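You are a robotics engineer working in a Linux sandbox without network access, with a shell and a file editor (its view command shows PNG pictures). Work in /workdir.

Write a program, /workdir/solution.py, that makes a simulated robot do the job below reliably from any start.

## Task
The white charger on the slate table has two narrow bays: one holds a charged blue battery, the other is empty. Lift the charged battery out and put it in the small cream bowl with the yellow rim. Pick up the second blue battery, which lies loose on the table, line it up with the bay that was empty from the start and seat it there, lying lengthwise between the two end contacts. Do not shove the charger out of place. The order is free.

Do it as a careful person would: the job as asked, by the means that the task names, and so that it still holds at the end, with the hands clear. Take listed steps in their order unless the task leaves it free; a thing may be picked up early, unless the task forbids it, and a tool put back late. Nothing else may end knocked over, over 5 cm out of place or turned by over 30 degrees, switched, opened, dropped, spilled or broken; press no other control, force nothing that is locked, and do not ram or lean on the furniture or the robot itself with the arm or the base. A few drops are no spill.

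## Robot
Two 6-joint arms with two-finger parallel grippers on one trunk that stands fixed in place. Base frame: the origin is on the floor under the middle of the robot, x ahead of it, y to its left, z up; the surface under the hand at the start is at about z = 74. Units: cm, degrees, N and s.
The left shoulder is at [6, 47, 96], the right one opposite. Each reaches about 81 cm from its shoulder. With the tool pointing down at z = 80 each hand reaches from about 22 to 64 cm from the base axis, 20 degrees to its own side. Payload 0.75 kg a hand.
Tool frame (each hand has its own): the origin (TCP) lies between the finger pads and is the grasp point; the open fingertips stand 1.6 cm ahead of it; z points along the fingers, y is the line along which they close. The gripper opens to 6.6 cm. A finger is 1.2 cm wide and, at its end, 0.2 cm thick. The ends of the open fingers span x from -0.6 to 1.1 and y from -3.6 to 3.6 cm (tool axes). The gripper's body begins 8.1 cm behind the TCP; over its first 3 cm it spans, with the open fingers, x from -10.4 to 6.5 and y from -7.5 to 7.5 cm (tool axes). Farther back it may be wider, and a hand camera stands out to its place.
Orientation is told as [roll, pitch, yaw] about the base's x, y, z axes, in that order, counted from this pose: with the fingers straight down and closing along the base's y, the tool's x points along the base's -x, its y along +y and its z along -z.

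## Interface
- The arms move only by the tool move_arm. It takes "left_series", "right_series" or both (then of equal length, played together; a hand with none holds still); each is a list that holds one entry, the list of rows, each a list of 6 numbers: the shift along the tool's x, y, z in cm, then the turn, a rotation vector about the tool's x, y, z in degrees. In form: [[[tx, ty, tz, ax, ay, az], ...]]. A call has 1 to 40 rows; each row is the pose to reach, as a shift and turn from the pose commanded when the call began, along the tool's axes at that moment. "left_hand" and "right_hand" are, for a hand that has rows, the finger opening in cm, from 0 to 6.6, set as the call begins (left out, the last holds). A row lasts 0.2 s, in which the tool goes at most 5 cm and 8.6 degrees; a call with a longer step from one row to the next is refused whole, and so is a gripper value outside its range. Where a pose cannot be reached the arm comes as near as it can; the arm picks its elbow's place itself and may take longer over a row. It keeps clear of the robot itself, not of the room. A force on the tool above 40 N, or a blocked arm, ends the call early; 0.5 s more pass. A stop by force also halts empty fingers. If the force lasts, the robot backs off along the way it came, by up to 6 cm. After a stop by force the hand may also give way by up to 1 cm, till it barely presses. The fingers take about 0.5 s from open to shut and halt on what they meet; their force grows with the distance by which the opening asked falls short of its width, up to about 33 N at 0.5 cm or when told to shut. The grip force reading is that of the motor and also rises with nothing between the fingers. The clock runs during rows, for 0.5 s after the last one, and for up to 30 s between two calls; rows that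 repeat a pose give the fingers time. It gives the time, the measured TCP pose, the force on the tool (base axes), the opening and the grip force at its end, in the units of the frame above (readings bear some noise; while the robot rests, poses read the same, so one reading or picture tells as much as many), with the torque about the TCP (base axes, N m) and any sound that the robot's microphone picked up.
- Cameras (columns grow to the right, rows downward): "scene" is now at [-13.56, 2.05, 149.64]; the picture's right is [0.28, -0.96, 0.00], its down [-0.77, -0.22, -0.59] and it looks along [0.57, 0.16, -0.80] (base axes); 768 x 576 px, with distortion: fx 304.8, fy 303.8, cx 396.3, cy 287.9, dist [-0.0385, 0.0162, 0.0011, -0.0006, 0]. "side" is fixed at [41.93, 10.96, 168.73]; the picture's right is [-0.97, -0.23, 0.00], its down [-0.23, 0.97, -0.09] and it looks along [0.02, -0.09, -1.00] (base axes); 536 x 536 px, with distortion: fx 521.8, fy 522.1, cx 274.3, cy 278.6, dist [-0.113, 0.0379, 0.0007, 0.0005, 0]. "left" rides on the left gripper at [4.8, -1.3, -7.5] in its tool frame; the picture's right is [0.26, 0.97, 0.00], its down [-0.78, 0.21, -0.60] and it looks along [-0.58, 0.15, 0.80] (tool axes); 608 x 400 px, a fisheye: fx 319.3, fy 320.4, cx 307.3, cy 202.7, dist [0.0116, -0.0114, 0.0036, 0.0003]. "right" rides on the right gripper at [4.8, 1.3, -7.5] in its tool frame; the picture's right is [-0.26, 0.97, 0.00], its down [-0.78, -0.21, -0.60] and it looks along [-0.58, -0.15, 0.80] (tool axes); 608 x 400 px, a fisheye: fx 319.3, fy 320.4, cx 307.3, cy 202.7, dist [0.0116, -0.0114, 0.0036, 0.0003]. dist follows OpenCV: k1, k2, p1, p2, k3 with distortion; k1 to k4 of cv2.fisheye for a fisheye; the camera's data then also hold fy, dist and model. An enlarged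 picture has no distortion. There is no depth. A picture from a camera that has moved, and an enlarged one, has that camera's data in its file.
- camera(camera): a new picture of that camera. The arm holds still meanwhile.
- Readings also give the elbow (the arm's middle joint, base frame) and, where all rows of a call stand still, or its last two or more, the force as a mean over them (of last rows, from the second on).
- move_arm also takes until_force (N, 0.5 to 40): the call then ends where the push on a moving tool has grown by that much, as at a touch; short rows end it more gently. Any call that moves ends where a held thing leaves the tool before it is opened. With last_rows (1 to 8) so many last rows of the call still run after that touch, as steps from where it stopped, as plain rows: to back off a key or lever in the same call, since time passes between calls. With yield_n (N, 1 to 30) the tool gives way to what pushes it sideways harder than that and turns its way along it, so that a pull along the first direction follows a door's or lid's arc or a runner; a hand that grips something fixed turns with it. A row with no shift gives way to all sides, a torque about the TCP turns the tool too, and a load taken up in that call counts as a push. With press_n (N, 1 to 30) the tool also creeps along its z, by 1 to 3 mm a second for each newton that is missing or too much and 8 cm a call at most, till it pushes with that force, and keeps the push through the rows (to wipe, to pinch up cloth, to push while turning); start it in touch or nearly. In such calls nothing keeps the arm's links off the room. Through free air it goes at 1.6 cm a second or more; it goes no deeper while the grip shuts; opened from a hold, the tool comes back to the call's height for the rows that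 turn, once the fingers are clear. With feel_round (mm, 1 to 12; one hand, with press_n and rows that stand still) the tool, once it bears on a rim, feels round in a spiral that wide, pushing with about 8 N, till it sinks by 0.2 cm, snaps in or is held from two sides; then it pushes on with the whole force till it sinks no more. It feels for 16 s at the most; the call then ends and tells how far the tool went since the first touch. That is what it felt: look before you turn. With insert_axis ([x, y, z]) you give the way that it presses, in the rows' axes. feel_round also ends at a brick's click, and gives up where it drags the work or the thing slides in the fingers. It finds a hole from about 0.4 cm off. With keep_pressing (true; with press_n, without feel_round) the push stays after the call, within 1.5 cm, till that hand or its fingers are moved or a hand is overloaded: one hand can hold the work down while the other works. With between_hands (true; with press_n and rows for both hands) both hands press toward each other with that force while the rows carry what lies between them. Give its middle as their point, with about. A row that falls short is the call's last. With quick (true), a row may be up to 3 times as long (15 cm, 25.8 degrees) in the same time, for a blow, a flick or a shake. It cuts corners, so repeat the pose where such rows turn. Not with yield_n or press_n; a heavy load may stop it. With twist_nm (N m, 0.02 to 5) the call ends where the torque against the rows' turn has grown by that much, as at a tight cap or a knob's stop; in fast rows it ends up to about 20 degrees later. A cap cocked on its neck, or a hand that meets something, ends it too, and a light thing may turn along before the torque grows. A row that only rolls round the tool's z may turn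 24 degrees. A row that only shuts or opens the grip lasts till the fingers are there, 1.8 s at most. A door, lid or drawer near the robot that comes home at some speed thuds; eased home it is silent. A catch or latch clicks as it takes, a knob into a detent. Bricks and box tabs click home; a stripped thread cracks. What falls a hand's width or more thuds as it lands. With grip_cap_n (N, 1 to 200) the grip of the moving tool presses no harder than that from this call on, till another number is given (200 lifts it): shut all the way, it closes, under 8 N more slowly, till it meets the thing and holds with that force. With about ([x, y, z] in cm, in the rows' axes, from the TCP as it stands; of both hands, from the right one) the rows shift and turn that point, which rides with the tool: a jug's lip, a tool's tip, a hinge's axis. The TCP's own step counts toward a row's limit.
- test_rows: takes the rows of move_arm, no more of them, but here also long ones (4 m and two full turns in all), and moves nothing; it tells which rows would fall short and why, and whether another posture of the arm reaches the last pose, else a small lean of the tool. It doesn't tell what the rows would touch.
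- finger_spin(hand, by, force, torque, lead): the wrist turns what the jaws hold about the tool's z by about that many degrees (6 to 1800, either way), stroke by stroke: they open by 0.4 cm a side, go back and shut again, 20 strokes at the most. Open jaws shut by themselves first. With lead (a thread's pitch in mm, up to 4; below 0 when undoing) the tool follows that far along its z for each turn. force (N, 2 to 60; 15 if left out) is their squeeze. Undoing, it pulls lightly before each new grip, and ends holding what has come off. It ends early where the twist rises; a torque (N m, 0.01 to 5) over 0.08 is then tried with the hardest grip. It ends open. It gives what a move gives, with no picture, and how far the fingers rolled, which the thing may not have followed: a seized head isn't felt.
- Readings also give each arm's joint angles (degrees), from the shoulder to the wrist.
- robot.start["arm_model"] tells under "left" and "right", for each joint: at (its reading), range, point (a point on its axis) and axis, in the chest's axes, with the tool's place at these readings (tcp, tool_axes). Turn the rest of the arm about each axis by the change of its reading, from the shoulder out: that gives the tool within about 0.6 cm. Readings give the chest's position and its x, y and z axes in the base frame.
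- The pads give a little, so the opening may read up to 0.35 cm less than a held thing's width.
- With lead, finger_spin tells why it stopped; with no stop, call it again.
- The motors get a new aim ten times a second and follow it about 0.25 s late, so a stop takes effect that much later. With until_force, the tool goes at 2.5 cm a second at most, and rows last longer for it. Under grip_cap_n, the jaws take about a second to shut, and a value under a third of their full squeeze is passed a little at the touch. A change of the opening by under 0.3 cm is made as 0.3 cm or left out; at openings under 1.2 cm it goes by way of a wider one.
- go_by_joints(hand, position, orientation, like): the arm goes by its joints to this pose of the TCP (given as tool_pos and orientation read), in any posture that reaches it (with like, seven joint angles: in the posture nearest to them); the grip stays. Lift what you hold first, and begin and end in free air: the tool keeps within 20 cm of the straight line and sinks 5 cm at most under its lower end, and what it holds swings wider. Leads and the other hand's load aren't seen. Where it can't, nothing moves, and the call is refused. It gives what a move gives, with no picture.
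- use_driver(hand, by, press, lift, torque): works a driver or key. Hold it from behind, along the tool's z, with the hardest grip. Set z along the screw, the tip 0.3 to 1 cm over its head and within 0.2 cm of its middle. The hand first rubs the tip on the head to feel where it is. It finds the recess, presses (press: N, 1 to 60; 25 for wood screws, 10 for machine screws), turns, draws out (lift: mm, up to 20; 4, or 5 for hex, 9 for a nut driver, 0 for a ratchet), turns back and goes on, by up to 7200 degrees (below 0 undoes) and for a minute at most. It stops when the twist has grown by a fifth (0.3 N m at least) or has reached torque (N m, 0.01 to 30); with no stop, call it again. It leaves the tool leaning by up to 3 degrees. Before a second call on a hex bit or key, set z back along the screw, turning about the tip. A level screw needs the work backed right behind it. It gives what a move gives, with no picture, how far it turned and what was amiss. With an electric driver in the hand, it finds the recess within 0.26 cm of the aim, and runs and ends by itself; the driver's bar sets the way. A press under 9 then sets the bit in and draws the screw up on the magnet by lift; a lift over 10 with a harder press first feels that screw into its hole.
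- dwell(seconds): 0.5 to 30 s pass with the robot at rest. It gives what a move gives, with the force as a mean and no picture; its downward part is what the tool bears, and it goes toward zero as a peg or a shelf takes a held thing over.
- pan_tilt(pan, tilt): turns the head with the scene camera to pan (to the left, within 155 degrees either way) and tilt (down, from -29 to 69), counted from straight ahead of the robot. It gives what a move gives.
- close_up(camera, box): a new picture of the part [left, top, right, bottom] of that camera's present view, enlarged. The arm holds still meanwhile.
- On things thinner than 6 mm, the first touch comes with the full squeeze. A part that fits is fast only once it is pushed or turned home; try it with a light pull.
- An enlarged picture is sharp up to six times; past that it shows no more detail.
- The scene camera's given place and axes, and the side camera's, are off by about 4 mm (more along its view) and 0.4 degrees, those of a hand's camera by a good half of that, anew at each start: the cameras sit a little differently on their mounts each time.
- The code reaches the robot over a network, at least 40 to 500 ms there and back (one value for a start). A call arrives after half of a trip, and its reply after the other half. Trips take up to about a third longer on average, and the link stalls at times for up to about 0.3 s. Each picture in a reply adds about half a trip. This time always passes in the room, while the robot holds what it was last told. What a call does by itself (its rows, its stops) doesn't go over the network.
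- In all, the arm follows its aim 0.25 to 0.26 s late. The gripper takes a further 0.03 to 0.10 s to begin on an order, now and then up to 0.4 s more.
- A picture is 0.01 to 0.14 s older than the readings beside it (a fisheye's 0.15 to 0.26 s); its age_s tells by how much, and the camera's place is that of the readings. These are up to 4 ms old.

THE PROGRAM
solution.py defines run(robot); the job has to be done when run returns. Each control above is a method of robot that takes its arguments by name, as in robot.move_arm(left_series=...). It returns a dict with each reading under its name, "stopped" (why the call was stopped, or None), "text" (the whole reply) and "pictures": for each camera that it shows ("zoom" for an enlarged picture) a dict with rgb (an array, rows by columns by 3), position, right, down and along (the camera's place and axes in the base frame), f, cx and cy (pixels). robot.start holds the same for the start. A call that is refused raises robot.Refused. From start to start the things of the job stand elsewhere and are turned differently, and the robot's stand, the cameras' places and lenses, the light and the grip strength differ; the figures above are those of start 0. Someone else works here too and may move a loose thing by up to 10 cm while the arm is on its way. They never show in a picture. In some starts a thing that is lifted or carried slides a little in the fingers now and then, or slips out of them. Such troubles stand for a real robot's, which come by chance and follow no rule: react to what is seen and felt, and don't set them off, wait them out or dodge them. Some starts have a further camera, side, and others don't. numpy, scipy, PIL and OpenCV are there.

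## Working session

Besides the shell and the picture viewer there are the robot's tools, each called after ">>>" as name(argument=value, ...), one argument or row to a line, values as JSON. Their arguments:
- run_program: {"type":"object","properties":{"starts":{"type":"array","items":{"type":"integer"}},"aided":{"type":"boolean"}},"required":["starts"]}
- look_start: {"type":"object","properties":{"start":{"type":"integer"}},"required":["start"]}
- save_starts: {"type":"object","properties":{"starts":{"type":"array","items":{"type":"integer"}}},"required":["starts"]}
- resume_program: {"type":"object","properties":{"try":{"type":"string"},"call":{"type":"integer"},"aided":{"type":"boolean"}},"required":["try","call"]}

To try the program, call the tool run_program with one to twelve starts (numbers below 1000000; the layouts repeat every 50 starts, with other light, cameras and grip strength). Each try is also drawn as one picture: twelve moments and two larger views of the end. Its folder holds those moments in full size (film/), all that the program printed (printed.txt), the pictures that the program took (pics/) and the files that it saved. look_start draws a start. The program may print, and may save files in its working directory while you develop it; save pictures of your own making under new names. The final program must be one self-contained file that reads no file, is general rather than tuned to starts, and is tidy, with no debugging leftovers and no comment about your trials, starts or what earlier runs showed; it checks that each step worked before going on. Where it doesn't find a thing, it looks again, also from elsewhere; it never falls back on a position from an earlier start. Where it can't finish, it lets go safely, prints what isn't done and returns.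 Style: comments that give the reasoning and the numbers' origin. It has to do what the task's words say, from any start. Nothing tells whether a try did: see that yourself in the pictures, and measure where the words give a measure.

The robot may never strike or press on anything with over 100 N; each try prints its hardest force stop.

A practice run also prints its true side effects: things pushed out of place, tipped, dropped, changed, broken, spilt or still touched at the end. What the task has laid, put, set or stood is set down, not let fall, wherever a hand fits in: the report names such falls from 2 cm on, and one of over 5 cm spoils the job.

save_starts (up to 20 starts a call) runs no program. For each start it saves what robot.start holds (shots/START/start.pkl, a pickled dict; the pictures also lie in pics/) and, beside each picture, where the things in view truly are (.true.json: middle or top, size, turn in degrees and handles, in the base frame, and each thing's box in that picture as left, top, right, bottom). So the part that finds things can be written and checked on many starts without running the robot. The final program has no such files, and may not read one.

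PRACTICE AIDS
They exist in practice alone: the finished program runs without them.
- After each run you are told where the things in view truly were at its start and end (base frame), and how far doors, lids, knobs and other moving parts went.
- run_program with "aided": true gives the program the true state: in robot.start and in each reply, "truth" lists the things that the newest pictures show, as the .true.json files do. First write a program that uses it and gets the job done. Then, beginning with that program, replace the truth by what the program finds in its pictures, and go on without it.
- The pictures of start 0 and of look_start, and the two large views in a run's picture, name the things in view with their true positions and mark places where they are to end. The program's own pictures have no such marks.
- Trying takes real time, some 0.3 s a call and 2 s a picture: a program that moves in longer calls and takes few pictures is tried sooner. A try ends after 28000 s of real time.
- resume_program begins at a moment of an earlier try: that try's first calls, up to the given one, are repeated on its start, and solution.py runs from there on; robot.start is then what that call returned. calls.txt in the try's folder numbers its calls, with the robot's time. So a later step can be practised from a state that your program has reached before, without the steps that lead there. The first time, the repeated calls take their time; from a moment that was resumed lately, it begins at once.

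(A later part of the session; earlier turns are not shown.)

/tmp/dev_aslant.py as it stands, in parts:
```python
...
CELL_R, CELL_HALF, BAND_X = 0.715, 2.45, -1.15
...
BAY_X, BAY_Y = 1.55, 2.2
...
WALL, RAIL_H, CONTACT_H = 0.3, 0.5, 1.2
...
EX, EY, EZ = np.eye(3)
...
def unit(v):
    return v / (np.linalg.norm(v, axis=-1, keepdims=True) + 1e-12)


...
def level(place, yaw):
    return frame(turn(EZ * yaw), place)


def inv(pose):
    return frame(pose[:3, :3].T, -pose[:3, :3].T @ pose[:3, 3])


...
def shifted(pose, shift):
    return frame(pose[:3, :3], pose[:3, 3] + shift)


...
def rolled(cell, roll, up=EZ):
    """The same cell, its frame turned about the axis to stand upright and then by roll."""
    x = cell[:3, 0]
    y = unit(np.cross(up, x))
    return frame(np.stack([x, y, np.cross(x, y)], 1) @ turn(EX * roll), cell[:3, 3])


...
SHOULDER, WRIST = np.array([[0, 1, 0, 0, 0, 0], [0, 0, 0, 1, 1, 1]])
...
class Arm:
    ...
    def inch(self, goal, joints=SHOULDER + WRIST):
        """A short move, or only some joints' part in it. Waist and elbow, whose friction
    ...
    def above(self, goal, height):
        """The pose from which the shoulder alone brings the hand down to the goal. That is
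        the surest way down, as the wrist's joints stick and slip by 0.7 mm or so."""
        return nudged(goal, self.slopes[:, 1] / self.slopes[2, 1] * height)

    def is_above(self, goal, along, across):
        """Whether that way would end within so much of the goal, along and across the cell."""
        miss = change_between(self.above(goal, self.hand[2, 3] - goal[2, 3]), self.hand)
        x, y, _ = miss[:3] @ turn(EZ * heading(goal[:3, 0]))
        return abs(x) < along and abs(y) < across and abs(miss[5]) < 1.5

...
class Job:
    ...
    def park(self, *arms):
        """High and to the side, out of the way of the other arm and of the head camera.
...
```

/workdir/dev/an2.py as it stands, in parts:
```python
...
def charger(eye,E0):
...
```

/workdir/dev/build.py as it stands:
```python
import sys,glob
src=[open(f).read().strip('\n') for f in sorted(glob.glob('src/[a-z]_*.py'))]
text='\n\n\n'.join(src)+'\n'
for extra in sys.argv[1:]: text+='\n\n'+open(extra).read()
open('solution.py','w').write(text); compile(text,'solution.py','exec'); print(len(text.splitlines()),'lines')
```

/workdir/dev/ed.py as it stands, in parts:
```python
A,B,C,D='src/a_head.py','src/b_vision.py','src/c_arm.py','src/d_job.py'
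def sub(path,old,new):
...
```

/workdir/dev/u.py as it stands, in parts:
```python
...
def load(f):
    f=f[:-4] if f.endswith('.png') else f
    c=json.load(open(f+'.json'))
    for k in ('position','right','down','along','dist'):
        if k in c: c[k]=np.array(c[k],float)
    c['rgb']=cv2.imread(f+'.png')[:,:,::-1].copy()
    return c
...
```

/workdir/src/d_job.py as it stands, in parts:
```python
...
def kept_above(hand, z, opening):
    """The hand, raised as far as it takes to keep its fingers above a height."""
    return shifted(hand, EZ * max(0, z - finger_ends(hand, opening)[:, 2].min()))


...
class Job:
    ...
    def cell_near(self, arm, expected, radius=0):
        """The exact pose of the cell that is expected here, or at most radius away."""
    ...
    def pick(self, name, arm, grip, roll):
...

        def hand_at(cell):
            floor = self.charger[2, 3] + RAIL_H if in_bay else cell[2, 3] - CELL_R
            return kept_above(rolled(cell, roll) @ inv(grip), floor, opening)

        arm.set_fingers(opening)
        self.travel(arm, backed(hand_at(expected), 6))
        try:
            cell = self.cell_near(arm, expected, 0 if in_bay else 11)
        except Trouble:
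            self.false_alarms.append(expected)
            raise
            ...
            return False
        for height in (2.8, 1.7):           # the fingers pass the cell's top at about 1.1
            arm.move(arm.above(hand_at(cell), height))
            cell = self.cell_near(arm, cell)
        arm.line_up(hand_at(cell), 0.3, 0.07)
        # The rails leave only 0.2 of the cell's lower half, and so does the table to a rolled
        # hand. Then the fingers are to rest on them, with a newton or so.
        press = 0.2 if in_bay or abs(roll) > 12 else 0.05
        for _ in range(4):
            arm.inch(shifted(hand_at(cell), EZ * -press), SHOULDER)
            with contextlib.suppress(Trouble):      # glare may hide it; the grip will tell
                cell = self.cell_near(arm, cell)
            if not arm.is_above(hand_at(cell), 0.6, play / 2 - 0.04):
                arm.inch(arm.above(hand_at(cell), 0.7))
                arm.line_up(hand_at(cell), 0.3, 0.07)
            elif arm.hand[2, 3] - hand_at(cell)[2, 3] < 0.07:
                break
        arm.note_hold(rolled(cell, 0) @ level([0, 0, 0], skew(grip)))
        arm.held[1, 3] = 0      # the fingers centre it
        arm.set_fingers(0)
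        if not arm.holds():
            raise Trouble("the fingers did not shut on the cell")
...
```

View /tmp/a.png

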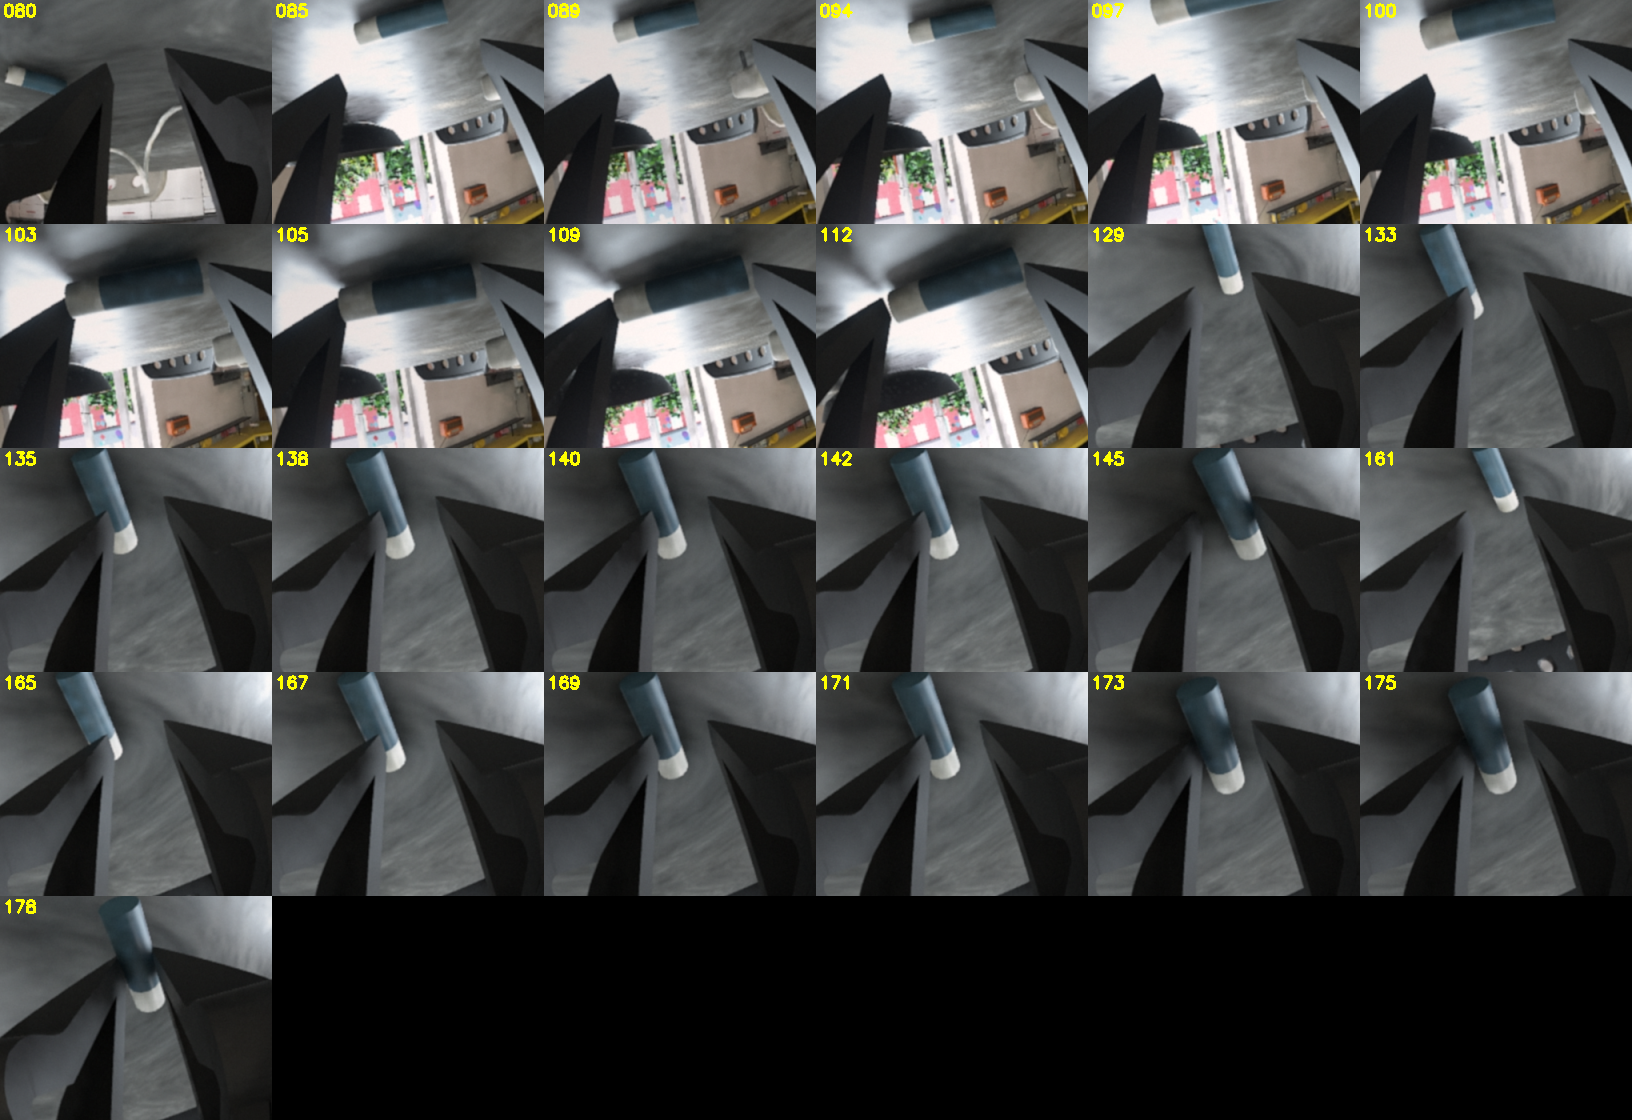

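```bash
cd /workdir && cat dev/trace.py && python3 dev/build.py dev/trace.py
```

```text
# ---- development wrapper: logs only ----
import pickle, time
_run = run
def run(robot):
    np.set_printoptions(precision=2,suppress=True,linewidth=200,floatmode='fixed',sign=' ')
    f=open('dev.txt','w'); state={'n':0,'truth':None,'t':0}; moves=[]; views=[]; thumbs=[]
    def P(*a): print(f"{state['t']:6.1f}",*a,file=f,flush=True)
    def ps(p): return 'None' if p is None else f"{p[:3,3]} h{heading(p[:3,0]):.1f} t{np.degrees(np.arcsin(p[2,0])):.1f}"
    class R:
        start=robot.start; Refused=robot.Refused
        def __getattr__(s,k):
            def call(**kw):
                o=getattr(robot,k)(**kw); state['n']+=1; state['t']=o.get('time_s',state['t'])
                if o.get('stopped'): P('STOPPED',o['stopped'])
                for c,p in (o.get('pictures') or {}).items(): p['n']=state['n']
                if o.get('truth') and o.get('pictures'):
                    P('      truth',[(t['centre'],t['yaw'],t['tilt']) for t in o['truth'] if t['name'].startswith('rech')],[(t['name'][-4:],t['centre'][:2]) for t in o['truth'] if t['name'].endswith(('bowl','charger'))])
                return o
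            return call
    g=globals(); _fit=fit
    def fit2(vs,outline,guess,spread,reach):
        pose,hits,n=_fit(vs,outline,guess,spread,reach); v=vs[-1]
        P(f"    fit#{v.lens.get('n')} {outline.__name__[:-8]}{'2'*(len(vs)>1)} {hits}/{n}",ps(pose),'moved',change_between(guess,pose))
        e=apply(inv(pose),v.eye); pts=apply(pose,outline(e,e)[0]); px=v.pixels(pts); seen=v.sees(pts)
        lo=px.min(0); hi=px.max(0); c=(lo+hi)/2; h=max((hi-lo).max()*0.62,20); k=150/h
        im=cv2.warpAffine(np.ascontiguousarray(v.lens['rgb'][:,:,::-1]),np.array([[k,0,150-k*c[0]],[0,k,150-k*c[1]]]),(300,300),flags=cv2.INTER_CUBIC)
        for q,s in zip(px,seen): cv2.circle(im,tuple(int(x) for x in ((q-c)*k+150)*16),14,(0,255,0) if s else (0,0,255),-1,cv2.LINE_AA,4)
        cv2.putText(im,f"#{v.lens.get('n')} {hits}/{n}",(3,14),0,0.5,(0,255,255),1); thumbs.append(im)
        return pose,hits,n
    g['fit']=fit2
    _vi=View.__init__
    def vi(s,picture,pose=None,solids=()):
        _vi(s,picture,pose,solids)
        if 'n' in picture: views.append((picture['n'],s))
    View.__init__=vi
    _fb=find_bowl
    def fb(v,a):
        b=_fb(v,a); P(f"    bowl#{v.lens.get('n')}",ps(b)); return b
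    g['find_bowl']=fb
    _fc=find_cells
    def fc(v,a,z):
        c=_fc(v,a,z); P(f"    cells#{v.lens.get('n')}",[ps(x)+f" L{cell_likeness(v,[x])[0]:.2f}" for x in c]); return c
    g['find_cells']=fc
    def wrapm(cls,name,show):
        old=getattr(cls,name)
        def new(s,*a,**k):
            t0=time.process_time()
            if cls is Job and name in('survey','carry','seat','put_in_bowl','lay_down','pick','let_go'): P(name.upper(),*[x if isinstance(x,str) else x.name for x in a if isinstance(x,(str,Arm))],*([f"{a[2][:3,0]} pitch {np.degrees(np.arcsin(abs(a[2][2,0]))):.0f} roll {a[3]:.0f} at {ps(s.cells[a[0]])}"] if name=='pick' else []))
            try: r=old(s,*a,**k)
            except Exception as e:
                if name in('carry','survey'): P('TROUBLE',repr(e))
                raise
            if show: P(' ',name,show(s,r,*a,**k),f'({time.process_time()-t0:.1f}s)' if time.process_time()-t0>1 else '')
            return r
        setattr(cls,name,new)
    wrapm(Arm,'move',lambda s,r,goal,**k:f"{s.name} err {change_between(goal,s.hand)}")
    wrapm(Arm,'inch',lambda s,r,goal,j=SHOULDER+WRIST:f"{s.name} {'S'*j[1]+'W'*j[3]} err {change_between(s.above(goal,s.hand[2,3]-goal[2,3]) if j.sum()<4 else goal,s.hand)} dz {s.hand[2,3]-goal[2,3]:.2f} F {s.reading('ft_force')}")
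    wrapm(Job,'travel',lambda s,r,arm,goal,*a:f"{arm.name} to {goal[:3,3]} err {change_between(goal,arm.hand)} q {arm.joints.round().astype(int)}")
    wrapm(Arm,'correct',lambda s,r,a,b:f"{s.name} by {change_between(a,b)} off {s.offsets} shift {s.shift}")
    wrapm(Arm,'set_fingers',lambda s,r,o:f"{s.name} {o} -> {s.reading('opening')} F {s.reading('finger_force')}")
    wrapm(Job,'check_hold',lambda s,r,arm:f"held {arm.held[:3,3]} axis {arm.held[:3,0]} open {arm.reading('opening')}")
    wrapm(Job,'watch',lambda s,r,arm:f"in bay frame {ps(inv(level(s.bay[:3,3],0))@r)} held {arm.held[:3,3]} {arm.held[:3,0]}")
    wrapm(Job,'plan',lambda s,r,cell,goals,*a:'None' if r[1] is None else f"cost {r[0]:.1f} {r[1][0].name} grip axis {r[1][1][:3,0]} pitch {np.degrees(np.arcsin(abs(r[1][1][2,0]))):.0f} roll {r[1][2]:.0f}")
    wrapm(Job,'survey',lambda s,r:f"charger {ps(s.charger)} bowl {ps(s.bowl)} "+' '.join(f'{k} {ps(v)}' for k,v in s.cells.items())+f' missing {s.missing}')
    for n in('carry','seat','put_in_bowl','lay_down','pick','let_go'): wrapm(Job,n,None)
    _drive=Arm.drive
    def drive(s,goals):
        q0,a0,t0=s.joints,s.aim,state['t']; _drive(s,goals); moves.append((s.name,q0,a0,np.array(goals),s.aim,s.joints,t0,state['t']))
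    Arm.drive=drive
    try: _run(R())
    finally:
        pickle.dump(dict(moves=moves,views=[(n,v.pose,v.solids) for n,v in views]),open('dev.pkl','wb'))
        while len(thumbs)%6: thumbs.append(np.zeros((300,300,3),np.uint8))
        for k in range(0,len(thumbs),24):
            t=thumbs[k:k+24]; cv2.imwrite(f'fits{k//24}.png',np.vstack([np.hstack(t[i:i+6]) for i in range(0,len(t),6)]))
1662 lines
```

>>> run_program(
  starts=[61028],
  aided=true,
)

```text
start 61028: the program ran to its end; ended at 233 s after 97 calls; force stops 0; side effects: none; picture: runs/035_start61028/film.png
truly, at the start (base frame, cm): rechargeable cell middle [51.2, -7.1, 76.7], turned -90.0 degrees; small mixing bowl middle [41.0, 21.6, 76.8], turned -32.0 degrees; rechargeable cell middle [60.0, -20.4, 74.7], turned 2.0 degrees; left charger bay top [51.2, -2.8, 76.0], turned -90.0 degrees; cell charger middle [49.6, -5.0, 75.6], turned -90.0 degrees; cell charger cord middle [62.6, -3.5, 77.2]
truly, at the end (base frame, cm): rechargeable cell middle [40.9, 21.6, 75.2], turned -90.0 degrees; small mixing bowl middle [41.0, 21.6, 76.8], turned -32.0 degrees; rechargeable cell middle [51.3, -2.7, 76.7], turned -92.0 degrees; left charger bay top [51.2, -2.8, 76.0], turned -90.0 degrees
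Done: the loose cell seated in the empty bay.
Done: the charged cell in the bowl.
```

```bash
cd /workdir && grep -n "PICK\|SEAT\|LAY\|TROUB\|plan\|survey\|set_fing\|PUT" runs/035_start61028/dev.txt | cut -c1-220; grep "truth" runs/035_start61028/dev.txt | cut -c1-170 | uniq -f1 | tail -40; head -c 600 runs/034_start61028/calls.txt; ls runs/034_start61028
```

```text
48:  24.5   survey charger [48.64 -5.07 76.00] h0.4 t0.0 bowl [ 39.75  21.50  74.00] h0.0 t0.0 charged [50.26 -7.15 76.61] h0.2 t-0.1 loose [ 58.78 -20.32  74.72] h88.0 t0.0 missing set() (2.3s)
50:  24.5   plan None 
51:  24.5   plan cost 3.3 right grip axis [-0.91  0.00  0.42] pitch 25 roll 0 
53:  34.6 PICK charged right [-0.91  0.00  0.42] pitch 25 roll 0 at [50.26 -7.15 76.61] h0.2 t-0.1
54:  35.6   set_fingers right 1.9 -> 1.9 F 0.0 
81:  54.0   set_fingers right 0 -> 1.27 F 32.5 
89:  56.5 LAY_DOWN charged right
99:  69.7   set_fingers right 2.23 -> 2.27 F 0.1 
107:  73.3   plan cost 0.0 left grip axis [-1.00  0.00  0.09] pitch 5 roll 0 
108:  73.3   plan cost 3.0 left grip axis [-0.98  0.00  0.17] pitch 10 roll 0 (1.1s)
110:  84.1 PICK charged left [-1.00  0.00  0.09] pitch 5 roll 0 at [ 30.04   0.23  74.28] h-1.0 t0.0
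111:  85.7   set_fingers left 2.23 -> 2.24 F 0.1 
132: 101.5   set_fingers left 0 -> 1.27 F 32.0 
138: 104.1 PUT_IN_BOWL charged left
152: 117.2   set_fingers left 2.23 -> 2.25 F 0.1 
160: 121.2   plan cost 1.2 right grip axis [-0.87  0.00  0.50] pitch 30 roll -5 
161: 121.2   plan cost 4.6 right grip axis [-0.91  0.00  0.42] pitch 25 roll -5 
163: 128.9 PICK loose right [-0.87  0.00  0.50] pitch 30 roll -5 at [ 58.78 -20.32  74.72] h88.0 t0.0
164: 129.7   set_fingers right 2.23 -> 2.27 F 0.0 
186: 148.2   set_fingers right 0 -> 1.27 F 32.5 
192: 150.6 SEAT loose right
236: 192.9   set_fingers right 2.23 -> 2.27 F 0.0 
266: 220.4   survey charger [48.66 -5.01 76.00] h0.3 t0.0 bowl [ 39.75  21.50  74.00] h0.0 t0.0 charged [ 39.52  21.60  75.22] h-4.0 t0.0 loose [50.24 -2.72 76.65] h-1.4 t0.1 missing set() (1.7s)
   1.2       truth [([51.2, -7.1, 76.7], -90.0, 9), ([60.0, -20.4, 74.7], 2.0, 0)] [('bowl', [41.0, 21.6]), ('rger', [49.6, -5.0])]
  11.4       truth [([51.2, -7.1, 76.7], -90.0, 9), ([60.0, -20.4, 74.7], 2.0, 0)] [('bowl', [41.0, 21.6])]
  18.0       truth [([51.2, -7.1, 76.7], -90.0, 9), ([60.0, -20.4, 74.7], 2.0, 0)] [('bowl', [41.0, 21.6]), ('rger', [49.6, -5.0])]
  56.5       truth [([51.3, -7.0, 79.1], -90.0, 8), ([60.0, -20.4, 74.7], 2.0, 0)] [('bowl', [41.0, 21.6]), ('rger', [49.7, -5.0])]
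  65.4       truth [([30.8, 0.4, 76.8], -91.0, 8), ([60.0, -20.4, 74.7], 2.0, 0)] [('bowl', [41.0, 21.6]), ('rger', [49.7, -5.0])]
  73.3       truth [([30.9, 0.7, 74.7], -91.0, 9), ([60.0, -20.4, 74.7], 2.0, 0)] [('bowl', [41.0, 21.6]), ('rger', [49.7, -5.0])]
 104.1       truth [([31.0, 0.8, 77.0], -91.0, 9), ([60.0, -20.4, 74.7], 2.0, 0)] [('bowl', [41.0, 21.6]), ('rger', [49.7, -5.0])]
 110.2       truth [([40.5, 21.5, 82.2], -90.0, 9), ([60.0, -20.4, 74.7], 2.0, 0)] [('bowl', [41.0, 21.6]), ('rger', [49.7, -5.0])]
 112.6       truth [([40.9, 21.6, 79.3], -89.0, 9), ([60.0, -20.4, 74.7], 2.0, 0)] [('bowl', [41.0, 21.6]), ('rger', [49.7, -5.0])]
 121.2       truth [([40.9, 21.6, 75.2], -90.0, 9), ([60.0, -20.4, 74.7], 2.0, 0)] [('bowl', [41.0, 21.6]), ('rger', [49.7, -5.0])]
 150.6       truth [([40.9, 21.6, 75.2], -90.0, 9), ([60.0, -20.4, 77.0], 3.0, 0)] [('bowl', [41.0, 21.6]), ('rger', [49.7, -5.0])]
 183.4       truth [([40.9, 21.6, 75.2], -90.0, 9), ([51.1, -2.8, 79.4], -90.0, 11)] [('bowl', [41.0, 21.6]), ('rger', [49.7, -5.0])]
 187.8       truth [([40.9, 21.6, 75.2], -90.0, 9), ([51.5, -2.6, 78.9], -92.0, 13)] [('bowl', [41.0, 21.6]), ('rger', [49.7, -5.0])]
 190.9       truth [([40.9, 21.6, 75.2], -90.0, 9), ([51.2, -2.9, 77.5], -92.0, 12)] [('bowl', [41.0, 21.6]), ('rger', [49.7, -5.0])]
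 207.5       truth [([40.9, 21.6, 75.2], -90.0, 9), ([51.3, -2.7, 76.7], -92.0, 5)] [('bowl', [41.0, 21.6])]
 214.3       truth [([40.9, 21.6, 75.2], -90.0, 9), ([51.3, -2.7, 76.7], -92.0, 5)] [('bowl', [41.0, 21.6]), ('rger', [49.7, -5.0])]
1 1.2 s pan_tilt
2 1.3 s camera
3 1.5 s camera
4 1.7 s camera
5 5.8 s move_arm
6 6.7 s go_by_joints
7 10.5 s move_arm
8 11.3 s go_by_joints
9 11.5 s close_up
10 17.8 s move_arm
11 17.9 s close_up
12 24.2 s move_arm
13 24.4 s close_up
14 33.8 s move_arm
15 34.9 s move_arm
16 42.7 s move_arm
17 42.8 s camera
18 43.3 s close_up
19 46.8 s move_arm
20 46.9 s camera
21 49.0 s move_arm
22 49.2 s camera
23 51.2 s move_arm
24 52.8 s move_arm
25 55.0 s move_arm
26 55.1 s camera
27 56.4 s move_arm
28 58.9 s move_arm
29 59.0 s camera
30 59.4 s close_up
31 63.9 s move_arm
32 67.8 s move_arm
33 67.9 s camercalls.txt
film
film.png
pics
printed.txt
solution.py
```

```bash
cd /workdir && python3 - <<'E'
import glob,re,collections
cnt=collections.Counter(); ex=[]
for f in sorted(glob.glob('runs/0[23]*/dev.txt')):
    L=open(f).read().splitlines(); inpick=False
    for i,l in enumerate(L):
        if ' PICK ' in l: inpick=True; seq=[]
        elif inpick and '  inch ' in l:
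            m=re.search(r'inch \w+ (S?W?) ',l); seq.append(m.group(1))
        elif inpick and re.search(r'set_fingers \w+ 0 ->',l):
            inpick=False; n=seq.count('S'); cnt[(n,seq[-1] if seq else '')]+=1
            if seq and seq[-1]!='S': ex.append((f,i,l[:60],seq))
print(sorted(cnt.items())); 
for e in ex: print(e)
E
cat > /tmp/peek.py <<'E'
def run(robot):
    print(list(robot.start)); print(robot.start.get('text'))
    r=robot.camera(camera='right'); print(r.get('truth'))
    r=robot.camera(camera='scene'); print(r.get('truth'))
E
cp /tmp/peek.py solution.py
```

```text
[((1, 'S'), 189), ((2, 'S'), 37), ((3, 'S'), 9), ((4, 'S'), 21)]
```

>>> resume_program(
  try="runs/034_start61028",
  call=116,
  aided=true,
)

```text
start 61028: the program ran to its end; ended at 244 s after 2 calls; force stops 0; side effects: cell is still touched; picture: runs/036_start61028/film.png
truly, at the start (base frame, cm): rechargeable cell middle [51.2, -7.1, 76.7], turned -90.0 degrees; small mixing bowl middle [41.0, 21.6, 76.8], turned -32.0 degrees; rechargeable cell middle [60.0, -20.4, 74.7], turned 2.0 degrees; left charger bay top [51.2, -2.8, 76.0], turned -90.0 degrees; cell charger middle [49.6, -5.0, 75.6], turned -90.0 degrees; cell charger cord middle [62.6, -3.5, 77.2]
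truly, at the end (base frame, cm): rechargeable cell middle [41.0, 21.8, 75.2], turned -89.0 degrees; small mixing bowl middle [41.0, 21.6, 76.8], turned -32.0 degrees; rechargeable cell middle [64.2, -17.2, 74.7], turned -143.0 degrees; left charger bay top [51.2, -2.7, 76.0], turned -90.0 degrees; cell charger cord middle [62.6, -3.4, 77.2]; cell charger plug middle [73.0, -5.0, 76.1], turned -90.0 degrees; cell charger middle [49.7, -4.9, 75.6], turned -90.0 degrees; dining chair middle [86.8, -30.6, 40.2], turned 180.0 degrees

right_elbow: [31.01, -33.11, 106.71]
right joints allow a turn about the tool's z of: [80.0, -270.0]
chest position: [-0.02, -0.01, 95.99]
chest axes: [[1.0, 0.0, 0.0003], [0.0, 1.0, 0.0], [-0.0003, 0.0, 1.0]]
head pan, tilt: [-0.1, 52.0]
[{'name': 'rechargeable cell', 'centre': [41.0, 21.8, 75.2], 'size': [1.4, 4.9, 1.4], 'yaw': -89.0, 'tilt': 59, 'foot_top_z': [74.2, 76.2]}, {'name': 'small mixing bowl', 'centre': [41.0, 21.6, 76.8], 'size': [15.0, 15.0, 5.6], 'yaw': -32.0, 'tilt': 0, 'foot_top_z': [74.0, 79.6]}, {'name': 'rechargeable cell', 'centre': [64.2, -17.2, 74.7], 'size': [1.4, 4.9, 1.4], 'yaw': -143.0, 'tilt': 117, 'foot_top_z': [73.7, 75.6]}, {'name': 'left charger bay', 'top': [51.2, -2.7, 76.0], 'size': [1.7, 5.3], 'yaw': -90.0}, {'name': 'cell charger cord', 'centre': [62.6, -3.4, 77.2], 'corners': [[69.9, -5.1, 77.2], [64.0, 0.6, 79.0], [55.5, -4.9, 75.0], [56.3, -6.8, 74.5]], 'top_z': 82.1}, {'name': 'cell charger plug', 'centre': [73.0, -5.0, 76.1], 'size': [3.6, 4.0, 4.3], 'yaw': -90.0, 'tilt': 1, 'foot_top_z': [74.0, 78.3]}, {'name': 'cell charger', 'centre': [49.7, -4.9, 75.6], 'size': [10.0, 11.7, 3.2], 'yaw': -90.0, 'tilt': 0, 'foot_top_z': [74.0, 77.2]}, {'name': 'dining chair', 'centre': [86.8, -30.6, 40.2], 'size':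 [44.2, 45.8, 80.4], 'yaw': 180.0, 'tilt': 0, 'foot_top_z': [0.0, 80.4], 'handles': [[86.8, -51.9, 80.0]]}]
[{'name': 'rechargeable cell', 'centre': [41.0, 21.8, 75.2], 'size': [1.4, 4.9, 1.4], 'yaw': -89.0, 'tilt': 59, 'foot_top_z': [74.2, 76.2]}, {'name': 'small mixing bowl', 'centre': [41.0, 21.6, 76.8], 'size': [15.0, 15.0, 5.6], 'yaw': -32.0, 'tilt': 0, 'foot_top_z': [74.0, 79.6]}, {'name': 'rechargeable cell', 'centre': [64.2, -17.2, 74.7], 'size': [1.4, 4.9, 1.4], 'yaw': -143.0, 'tilt': 117, 'foot_top_z': [73.7, 75.6]}, {'name': 'left charger bay', 'top': [51.2, -2.7, 76.0], 'size': [1.7, 5.3], 'yaw': -90.0}, {'name': 'cell charger cord', 'centre': [62.6, -3.4, 77.2], 'corners': [[69.9, -5.1, 77.2], [64.0, 0.6, 79.0], [55.5, -4.9, 75.0], [56.3, -6.8, 74.5]], 'top_z': 82.1}, {'name': 'cell charger plug', 'centre': [73.0, -5.0, 76.1], 'size': [3.6, 4.0, 4.3], 'yaw': -90.0, 'tilt': 1, 'foot_top_z': [74.0, 78.3]}, {'name': 'cell charger', 'centre': [49.7, -4.9, 75.6], 'size': [10.0, 11.7, 3.2], 'yaw': -90.0, 'tilt': 0, 'foot_top_z': [74.0, 77.2]}, {'name': 'dining chair', 'centre': [86.8, -30.6, 40.2], 'size': [44.2, 45.8, 80.4], 'yaw': 180.0, 'tilt': 0, 'foot_top_z': [0.0, 80.4], 'handles': [[86.8, -51.9, 80.0]]}]
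```

```bash
cd /workdir && cut -c1-400 runs/036_start61028/printed.txt | head -30
```

```text
['stopped', 'text', 'time_s', 'left_tool_pos', 'left_orientation', 'left_ft_force', 'left_mean force', 'left_moment', 'left_opening', 'left_finger_force', 'left_joint angles', 'left_elbow', 'right_tool_pos', 'right_orientation', 'right_ft_force', 'right_mean force', 'right_moment', 'right_opening', 'right_finger_force', 'right_joint angles', 'right_elbow', "right joints allow a turn about the tool
time_s: 243.5
left_tool_pos: [37.06, 36.45, 105.72]
left_orientation: [2.0, 1.2, -0.9]
left_ft_force: [4.1, -1.5, 0.0]
left_mean force: [4.81, -1.62, -0.16]
left_moment: [-0.11, -0.08, -0.02]
left_opening: 2.27
left_finger_force: 0.2
left_joint angles: [19.7, -4.8, 0.0, 96.1, -1.5, 90.5, 18.7]
left_elbow: [9.21, 45.8, 126.42]
right_tool_pos: [64.38, -17.43, 77.24]
right_orientation: [27.3, -8.7, -60.2]
right_ft_force: [0.4, 0.0, 13.0]
right_mean force: [1.05, 0.78, 12.88]
right_moment: [-0.22, 0.47, -0.08]
right_opening: 2.18
right_finger_force: 0.1
right_joint angles: [29.1, 58.3, 0.0, 55.0, -11.6, 39.6, 94.4]
right_elbow: [31.01, -33.11, 106.71]
right joints allow a turn about the tool's z of: [80.0, -270.0]
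chest position: [-0.02, -0.01, 95.99]
chest axes: [[1.0, 0.0, 0.0003], [0.0, 1.0, 0.0], [-0.0003, 0.0, 1.0]]
head pan, tilt: [-0.1, 52.0]
[{'name': 'rechargeable cell', 'centre': [41.0, 21.8, 75.2], 'size': [1.4, 4.9, 1.4], 'yaw': -89.0, 'tilt': 59, 'foot_top_z': [74.2, 76.2]}, {'name': 'small mixing bowl', 'centre': [41.0, 21.6, 76.8], 'size': [15.0, 15.0, 5.6], 'yaw': -32.0, 'tilt': 0, 'foot_top_z': [74.0, 79.6]}, {'name': 'rechargeable cell', 'centre': [64.2, -17.2, 74.7], 'size': [1.4, 4.9, 1.4], 'yaw': -143.0, 'tilt': 117, 'foo
[{'name': 'rechargeable cell', 'centre': [41.0, 21.8, 75.2], 'size': [1.4, 4.9, 1.4], 'yaw': -89.0, 'tilt': 59, 'foot_top_z': [74.2, 76.2]}, {'name': 'small mixing bowl', 'centre': [41.0, 21.6, 76.8], 'size': [15.0, 15.0, 5.6], 'yaw': -32.0, 'tilt': 0, 'foot_top_z': [74.0, 79.6]}, {'name': 'rechargeable cell', 'centre': [64.2, -17.2, 74.7], 'size': [1.4, 4.9, 1.4], 'yaw': -143.0, 'tilt': 117, 'foo
```

```bash
cd /workdir && python3 - <<'E'
import glob,re,collections,numpy as np
rows=[]
for f in sorted(glob.glob('runs/0[23]*/dev.txt')):
    L=open(f).read().splitlines(); inpick=False
    for i,l in enumerate(L):
        if ' PICK ' in l:
            m=re.search(r'PICK (\w+) (\w+) \[(.*?)\] pitch (\d+) roll (-?\d+) at \[(.*?)\] h(\S+)',l)
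            if not m: continue
            inpick=True; seq=[]; side=1 if m.group(2)=='left' else -1; p=np.array(m.group(6).split(),float); h=float(m.group(7)); roll=int(m.group(5)); pitch=int(m.group(4)); ga=np.array(m.group(3).split(),float)
        elif inpick and re.search(r'inch \w+ S ',l):
            m2=re.search(r'dz (\S+) F \[(.*?)\]',l); seq.append((float(m2.group(1)),float(m2.group(2).split()[2])))
        elif inpick and re.search(r'set_fingers \w+ 0 ->',l):
            inpick=False
            rad=np.array([6,47*side])-p[:2]; r=np.linalg.norm(rad); d=np.r_[rad/r*(96-p[2])/r,-1]   # way down
            a=np.array([np.cos(np.radians(h)),np.sin(np.radians(h)),0]); y=np.cross([0,0,1],a)
            arc=np.degrees(np.arctan(d@y))      # tilt of the way down toward +y
            eff=roll-arc                        # fingers (-z rolled about x) lean toward +y by roll
            rows.append((p[2]>75.6,abs(eff),roll,round(arc),pitch,f.split('/')[1],seq,abs(ga[1])>.3,l.split('->')[1].split()[0]))
for bay in (False,True):
    print('bay' if bay else 'table')
    R=[r for r in rows if r[0]==bay and not r[7]]
    for lo,hi in ((0,8),(8,16),(16,24),(24,32),(32,60)):
        S=[r for r in R if lo<=r[1]<hi]
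        if S: print(lo,hi,len(S),'first dz',np.percentile([r[6][0][0] for r in S],[10,50,90,100]).round(2),'n',np.mean([len(r[6]) for r in S]).round(2),'last dz',np.percentile([r[6][-1][0] for r in S],[50,100]).round(2))
for r in rows:
    if r[6] and (r[6][0][0]>0.55 or r[1]>28): print(r)
E
```

```text
table
0 8 20 first dz [-0.08  0.08  0.17  0.39] n 1.9 last dz [0.04 0.37]
8 16 26 first dz [-0.07  0.1   0.29  0.36] n 1.85 last dz [0.06 0.38]
16 24 100 first dz [-0.07  0.04  0.21  0.93] n 1.36 last dz [0.02 1.05]
24 32 14 first dz [0.01 0.11 0.2  0.4 ] n 2.0 last dz [0.1  0.36]
32 60 4 first dz [0.06 0.2  0.36 0.37] n 2.5 last dz [0.3  0.61]
bay
8 16 78 first dz [0.14 0.2  0.25 0.36] n 1.1 last dz [0.2  0.28]
16 24 2 first dz [0.13 0.15 0.16 0.16] n 1.5 last dz [0.16 0.2 ]
24 32 2 first dz [-0.12  0.01  0.13  0.16] n 3.0 last dz [0.18 0.21]
(np.False_, np.float64(28.268790240990082), -10, 18, 5, '020_start52', [(0.13, 5.2), (0.12, 6.7), (0.13, 6.8), (0.13, 7.0)], np.False_, '1.25')
(np.False_, np.float64(34.271612510050126), 0, 34, 10, '020_start53', [(0.06, 5.9)], np.False_, '1.25')
(np.False_, np.float64(31.321255872513994), -5, -36, 20, '020_start53', [(0.13, 5.4)], np.False_, '1.25')
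(np.False_, np.float64(34.041731745860375), 15, -19, 5, '020_start86', [(0.34, 8.3), (0.33, 9.0), (0.6, 9.6), (0.61, 9.0)], np.False_, '1.27')
(np.False_, np.float64(19.795366912026868), 0, 20, 5, '021_start101', [(0.93, 14.1), (0.96, 13.3), (1.05, 14.7), (1.05, 16.0)], np.False_, '1.26')
(np.False_, np.float64(32.80009912048756), 0, 33, 10, '021_start103', [(0.06, 6.3)], np.False_, '1.26')
(np.False_, np.float64(20.004577091045643), 0, 20, 5, '021_start105', [(0.84, 12.7), (0.31, 10.3), (0.05, 5.2)], np.False_, '1.28')
(np.False_, np.float64(34.90013810924795), -15, 20, 5, '021_start110', [(0.37, 6.3), (0.4, 9.7), (0.55, 10.8), (0.54, 11.0)], np.False_, '1.27')
(np.False_, np.float64(19.672130658393428), 0, 20, 5, '021_start111', [(0.75, 10.1), (0.15, 5.0), (0.02, 5.7)], np.False_, '1.26')
(np.False_, np.float64(31.707252838180377), 0, -32, 25, '022_start115', [(0.06, 6.7)], np.False_, '1.27')
(np.False_, np.float64(28.23518887906189), -10, 18, 30, '023_start128', [(0.15, 6.3), (0.16, 6.4), (0.17, 8.0), (0.17, 7.8)], np.False_, '1.28')
(np.False_, np.float64(29.99481754096708), 0, -30, 30, '023_start130', [(0.11, 4.9)], np.False_, '1.23')
```

```bash
cd /workdir && cp -r src dev/src_v10b && cat dev/ed.py && python3 - <<'E'
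import re
f='src/d_job.py'; s=open(f).read()
old='''        def hand_at(cell):
            floor = self.charger[2, 3] + RAIL_H if in_bay else cell[2, 3] - CELL_R
            return kept_above(rolled(cell, roll) @ inv(grip), floor, opening)
'''
new='''        def hand_at(cell):
            floor = self.charger[2, 3] + RAIL_H if in_bay else cell[2, 3] - CELL_R
            hand = kept_above(rolled(cell, roll) @ inv(grip), floor, opening)
            if in_bay:
                return hand
            # The way down slants, so it is set sideways until both fingers pass the cell
            # equally wide. On the table, the cell then rolls to the middle of the grip.
            passing, across = arm.above(hand, cell[2, 3] - hand[2, 3]), unit(hand[:3, 1] * (1 - EZ))
            return shifted(hand, across * ((cell - passing)[:3, 3] @ across))
'''
assert s.count(old)==1; s=s.replace(old,new)
old='''        for _ in range(4):
            arm.inch(shifted(hand_at(cell), EZ * -press), SHOULDER)
            with contextlib.suppress(Trouble):      # glare may hide it; the grip will tell
                cell = self.cell_near(arm, cell)
            if not arm.is_above(hand_at(cell), 0.6, play / 2 - 0.04):
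'''
new='''        for tries_left in (3, 2, 1, 0):
            arm.inch(shifted(hand_at(cell), EZ * -press), SHOULDER)
            with contextlib.suppress(Trouble):      # glare may hide it; the grip will tell
                cell = self.cell_near(arm, cell)
            if tries_left and not arm.is_above(hand_at(cell), 0.6, play / 2 - 0.04):
'''
assert s.count(old)==1; s=s.replace(old,new)
open(f,'w').write(s)
E
cat dev/aslant.py; awk 'length>100' src/*.py
```

```text
A,B,C,D='src/a_head.py','src/b_vision.py','src/c_arm.py','src/d_job.py'
def sub(path,old,new):
    s=open(path).read(); assert s.count(old)==1,(path,old,s.count(old)); open(path,'w').write(s.replace(old,new))
def between(path,a,b,new):
    s=open(path).read(); i=s.index(a); j=s.index(b,i); open(path,'w').write(s[:i]+new+s[j:])
# ---- development only: move the loose cell about with the rarely used grips ----
def _run(robot):
    job=Job(robot); job.prepare(); job.survey(); arm=job.arms[1]; job.park(job.arms[0]); job.bystander=job.cells['charged']
    rng=np.random.default_rng(int(abs(np.sum(robot.start['left_tool_pos'])*1000)))
    def goals(dist,offs):
        b=rng.uniform(14,22); spot=np.array([6,-47,TABLE_Z+CELL_R])+turn(EZ*b)@EX*dist
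        return [g for o in offs for y in (0,180) for g in with_rolls(level(spot,b+o+y),(-12,0,12),17)]
    sk=lambda s,p:[(0,grip_for(side*y,p)) for y in (s,180-s) for side in (1,-1)]
    side=rng.choice([1,-1])
    steps=[('plain',GRIPS,goals(58,[45*side])),('s45p35',sk(45,35),goals(56,[-50*side,-40*side])),('s60p45',sk(60,45),goals(68,[30,-30,20,-20])),
           ('s30p45',sk(30,45),goals(56,[45*side])),('s60p35',sk(60,35),goals(56,[45*side])),('ends0',sk(90,0),goals(58,[90])),('ends35',sk(90,35),goals(70,[90])),
           ('auto',GRIPS+ODD_GRIPS,job.table_goals('loose'))]
    for label,grips,gs in steps:
        for attempt in range(3):
            plan=job.plan(job.cells['loose'],gs,grips)[1]
            if plan is None: print(label,'no plan'); break
            try:
                if not job.pick('loose',*plan): print(label,'again'); continue
                print(label,'held',arm.held[:3,3].round(2),arm.held[:3,0].round(2),arm.reading('opening'),'lean',np.degrees(np.arccos(-arm.hand[2,2])).round())
                try: job.goal_for(arm,gs); g=gs
                except Trouble: g=job.table_goals('loose'); print('   other spot')
                job.lay_down('loose',arm,g); print('   laid',job.cells['loose'][:3,3].round(1),round(heading(job.cells['loose'][:3,0]))); break
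            except job.setbacks as t:
                print(label,'TROUBLE',t); job.let_go('loose',arm); job.survey(); job.park(job.arms[0])
    job.park(arm)
```

>>> save_starts(
  starts=[61028],
)

```text
shots/61028: start.pkl, pics/000_scene.true.json, pics/000_right.true.json, pics/000_left.true.json, pics/000_side.true.json
```

```bash
cd /workdir && python3 - <<'E'
import pickle
s=pickle.load(open('shots/61028/start.pkl','rb'))
open('dev/far61028.py','w').write('''# ---- development only: go on from a resumed moment ----
ARM_MODEL=%r
_traced=run
def run(robot):
    st=dict(robot.start); st.update(robot.dwell(seconds=0.5)); st['arm_model']=ARM_MODEL
    st['pictures']={c:robot.camera(camera=c)['pictures'][c] for c in ('scene','left','right','side')}
    class W:
        start=st; Refused=robot.Refused
        def __getattr__(s,k): return getattr(robot,k)
    init=Job.__init__
    def init2(s,r):
        init(s,r); s.bay=level([BAY_X,BAY_Y,CELL_R],0); s.cells={'charged':level([40,21,75.2],0),'loose':level([66,-16,74.7],90)}
        s.charger=level([48.64,-5.07,76],0.4); s.bowl=level([39.75,21.5,74],0); s.park(*s.arms)
    Job.__init__=init2
    _traced(W())
''' % s['arm_model'])
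E
python3 dev/build.py dev/trace.py dev/far61028.py
```

```text
1685 lines
```

>>> resume_program(
  try="runs/034_start61028",
  call=68,
  aided=true,
)

```text
start 61028: the program ran to its end; ended at 341 s after 92 calls; force stops 0; side effects: none; picture: runs/038_start61028/film.png
truly, at the start (base frame, cm): rechargeable cell middle [51.2, -7.1, 76.7], turned -90.0 degrees; small mixing bowl middle [41.0, 21.6, 76.8], turned -32.0 degrees; rechargeable cell middle [60.0, -20.4, 74.7], turned 2.0 degrees; left charger bay top [51.2, -2.8, 76.0], turned -90.0 degrees; cell charger middle [49.6, -5.0, 75.6], turned -90.0 degrees; cell charger cord middle [62.6, -3.5, 77.2]
truly, at the end (base frame, cm): rechargeable cell middle [41.0, 21.8, 75.2], turned -89.0 degrees; small mixing bowl middle [41.0, 21.6, 76.8], turned -32.0 degrees; rechargeable cell middle [51.4, -2.9, 76.7], turned -90.0 degrees; left charger bay top [51.2, -2.7, 76.0], turned -90.0 degrees
Done: the loose cell seated in the empty bay.
Done: the charged cell in the bowl.
```

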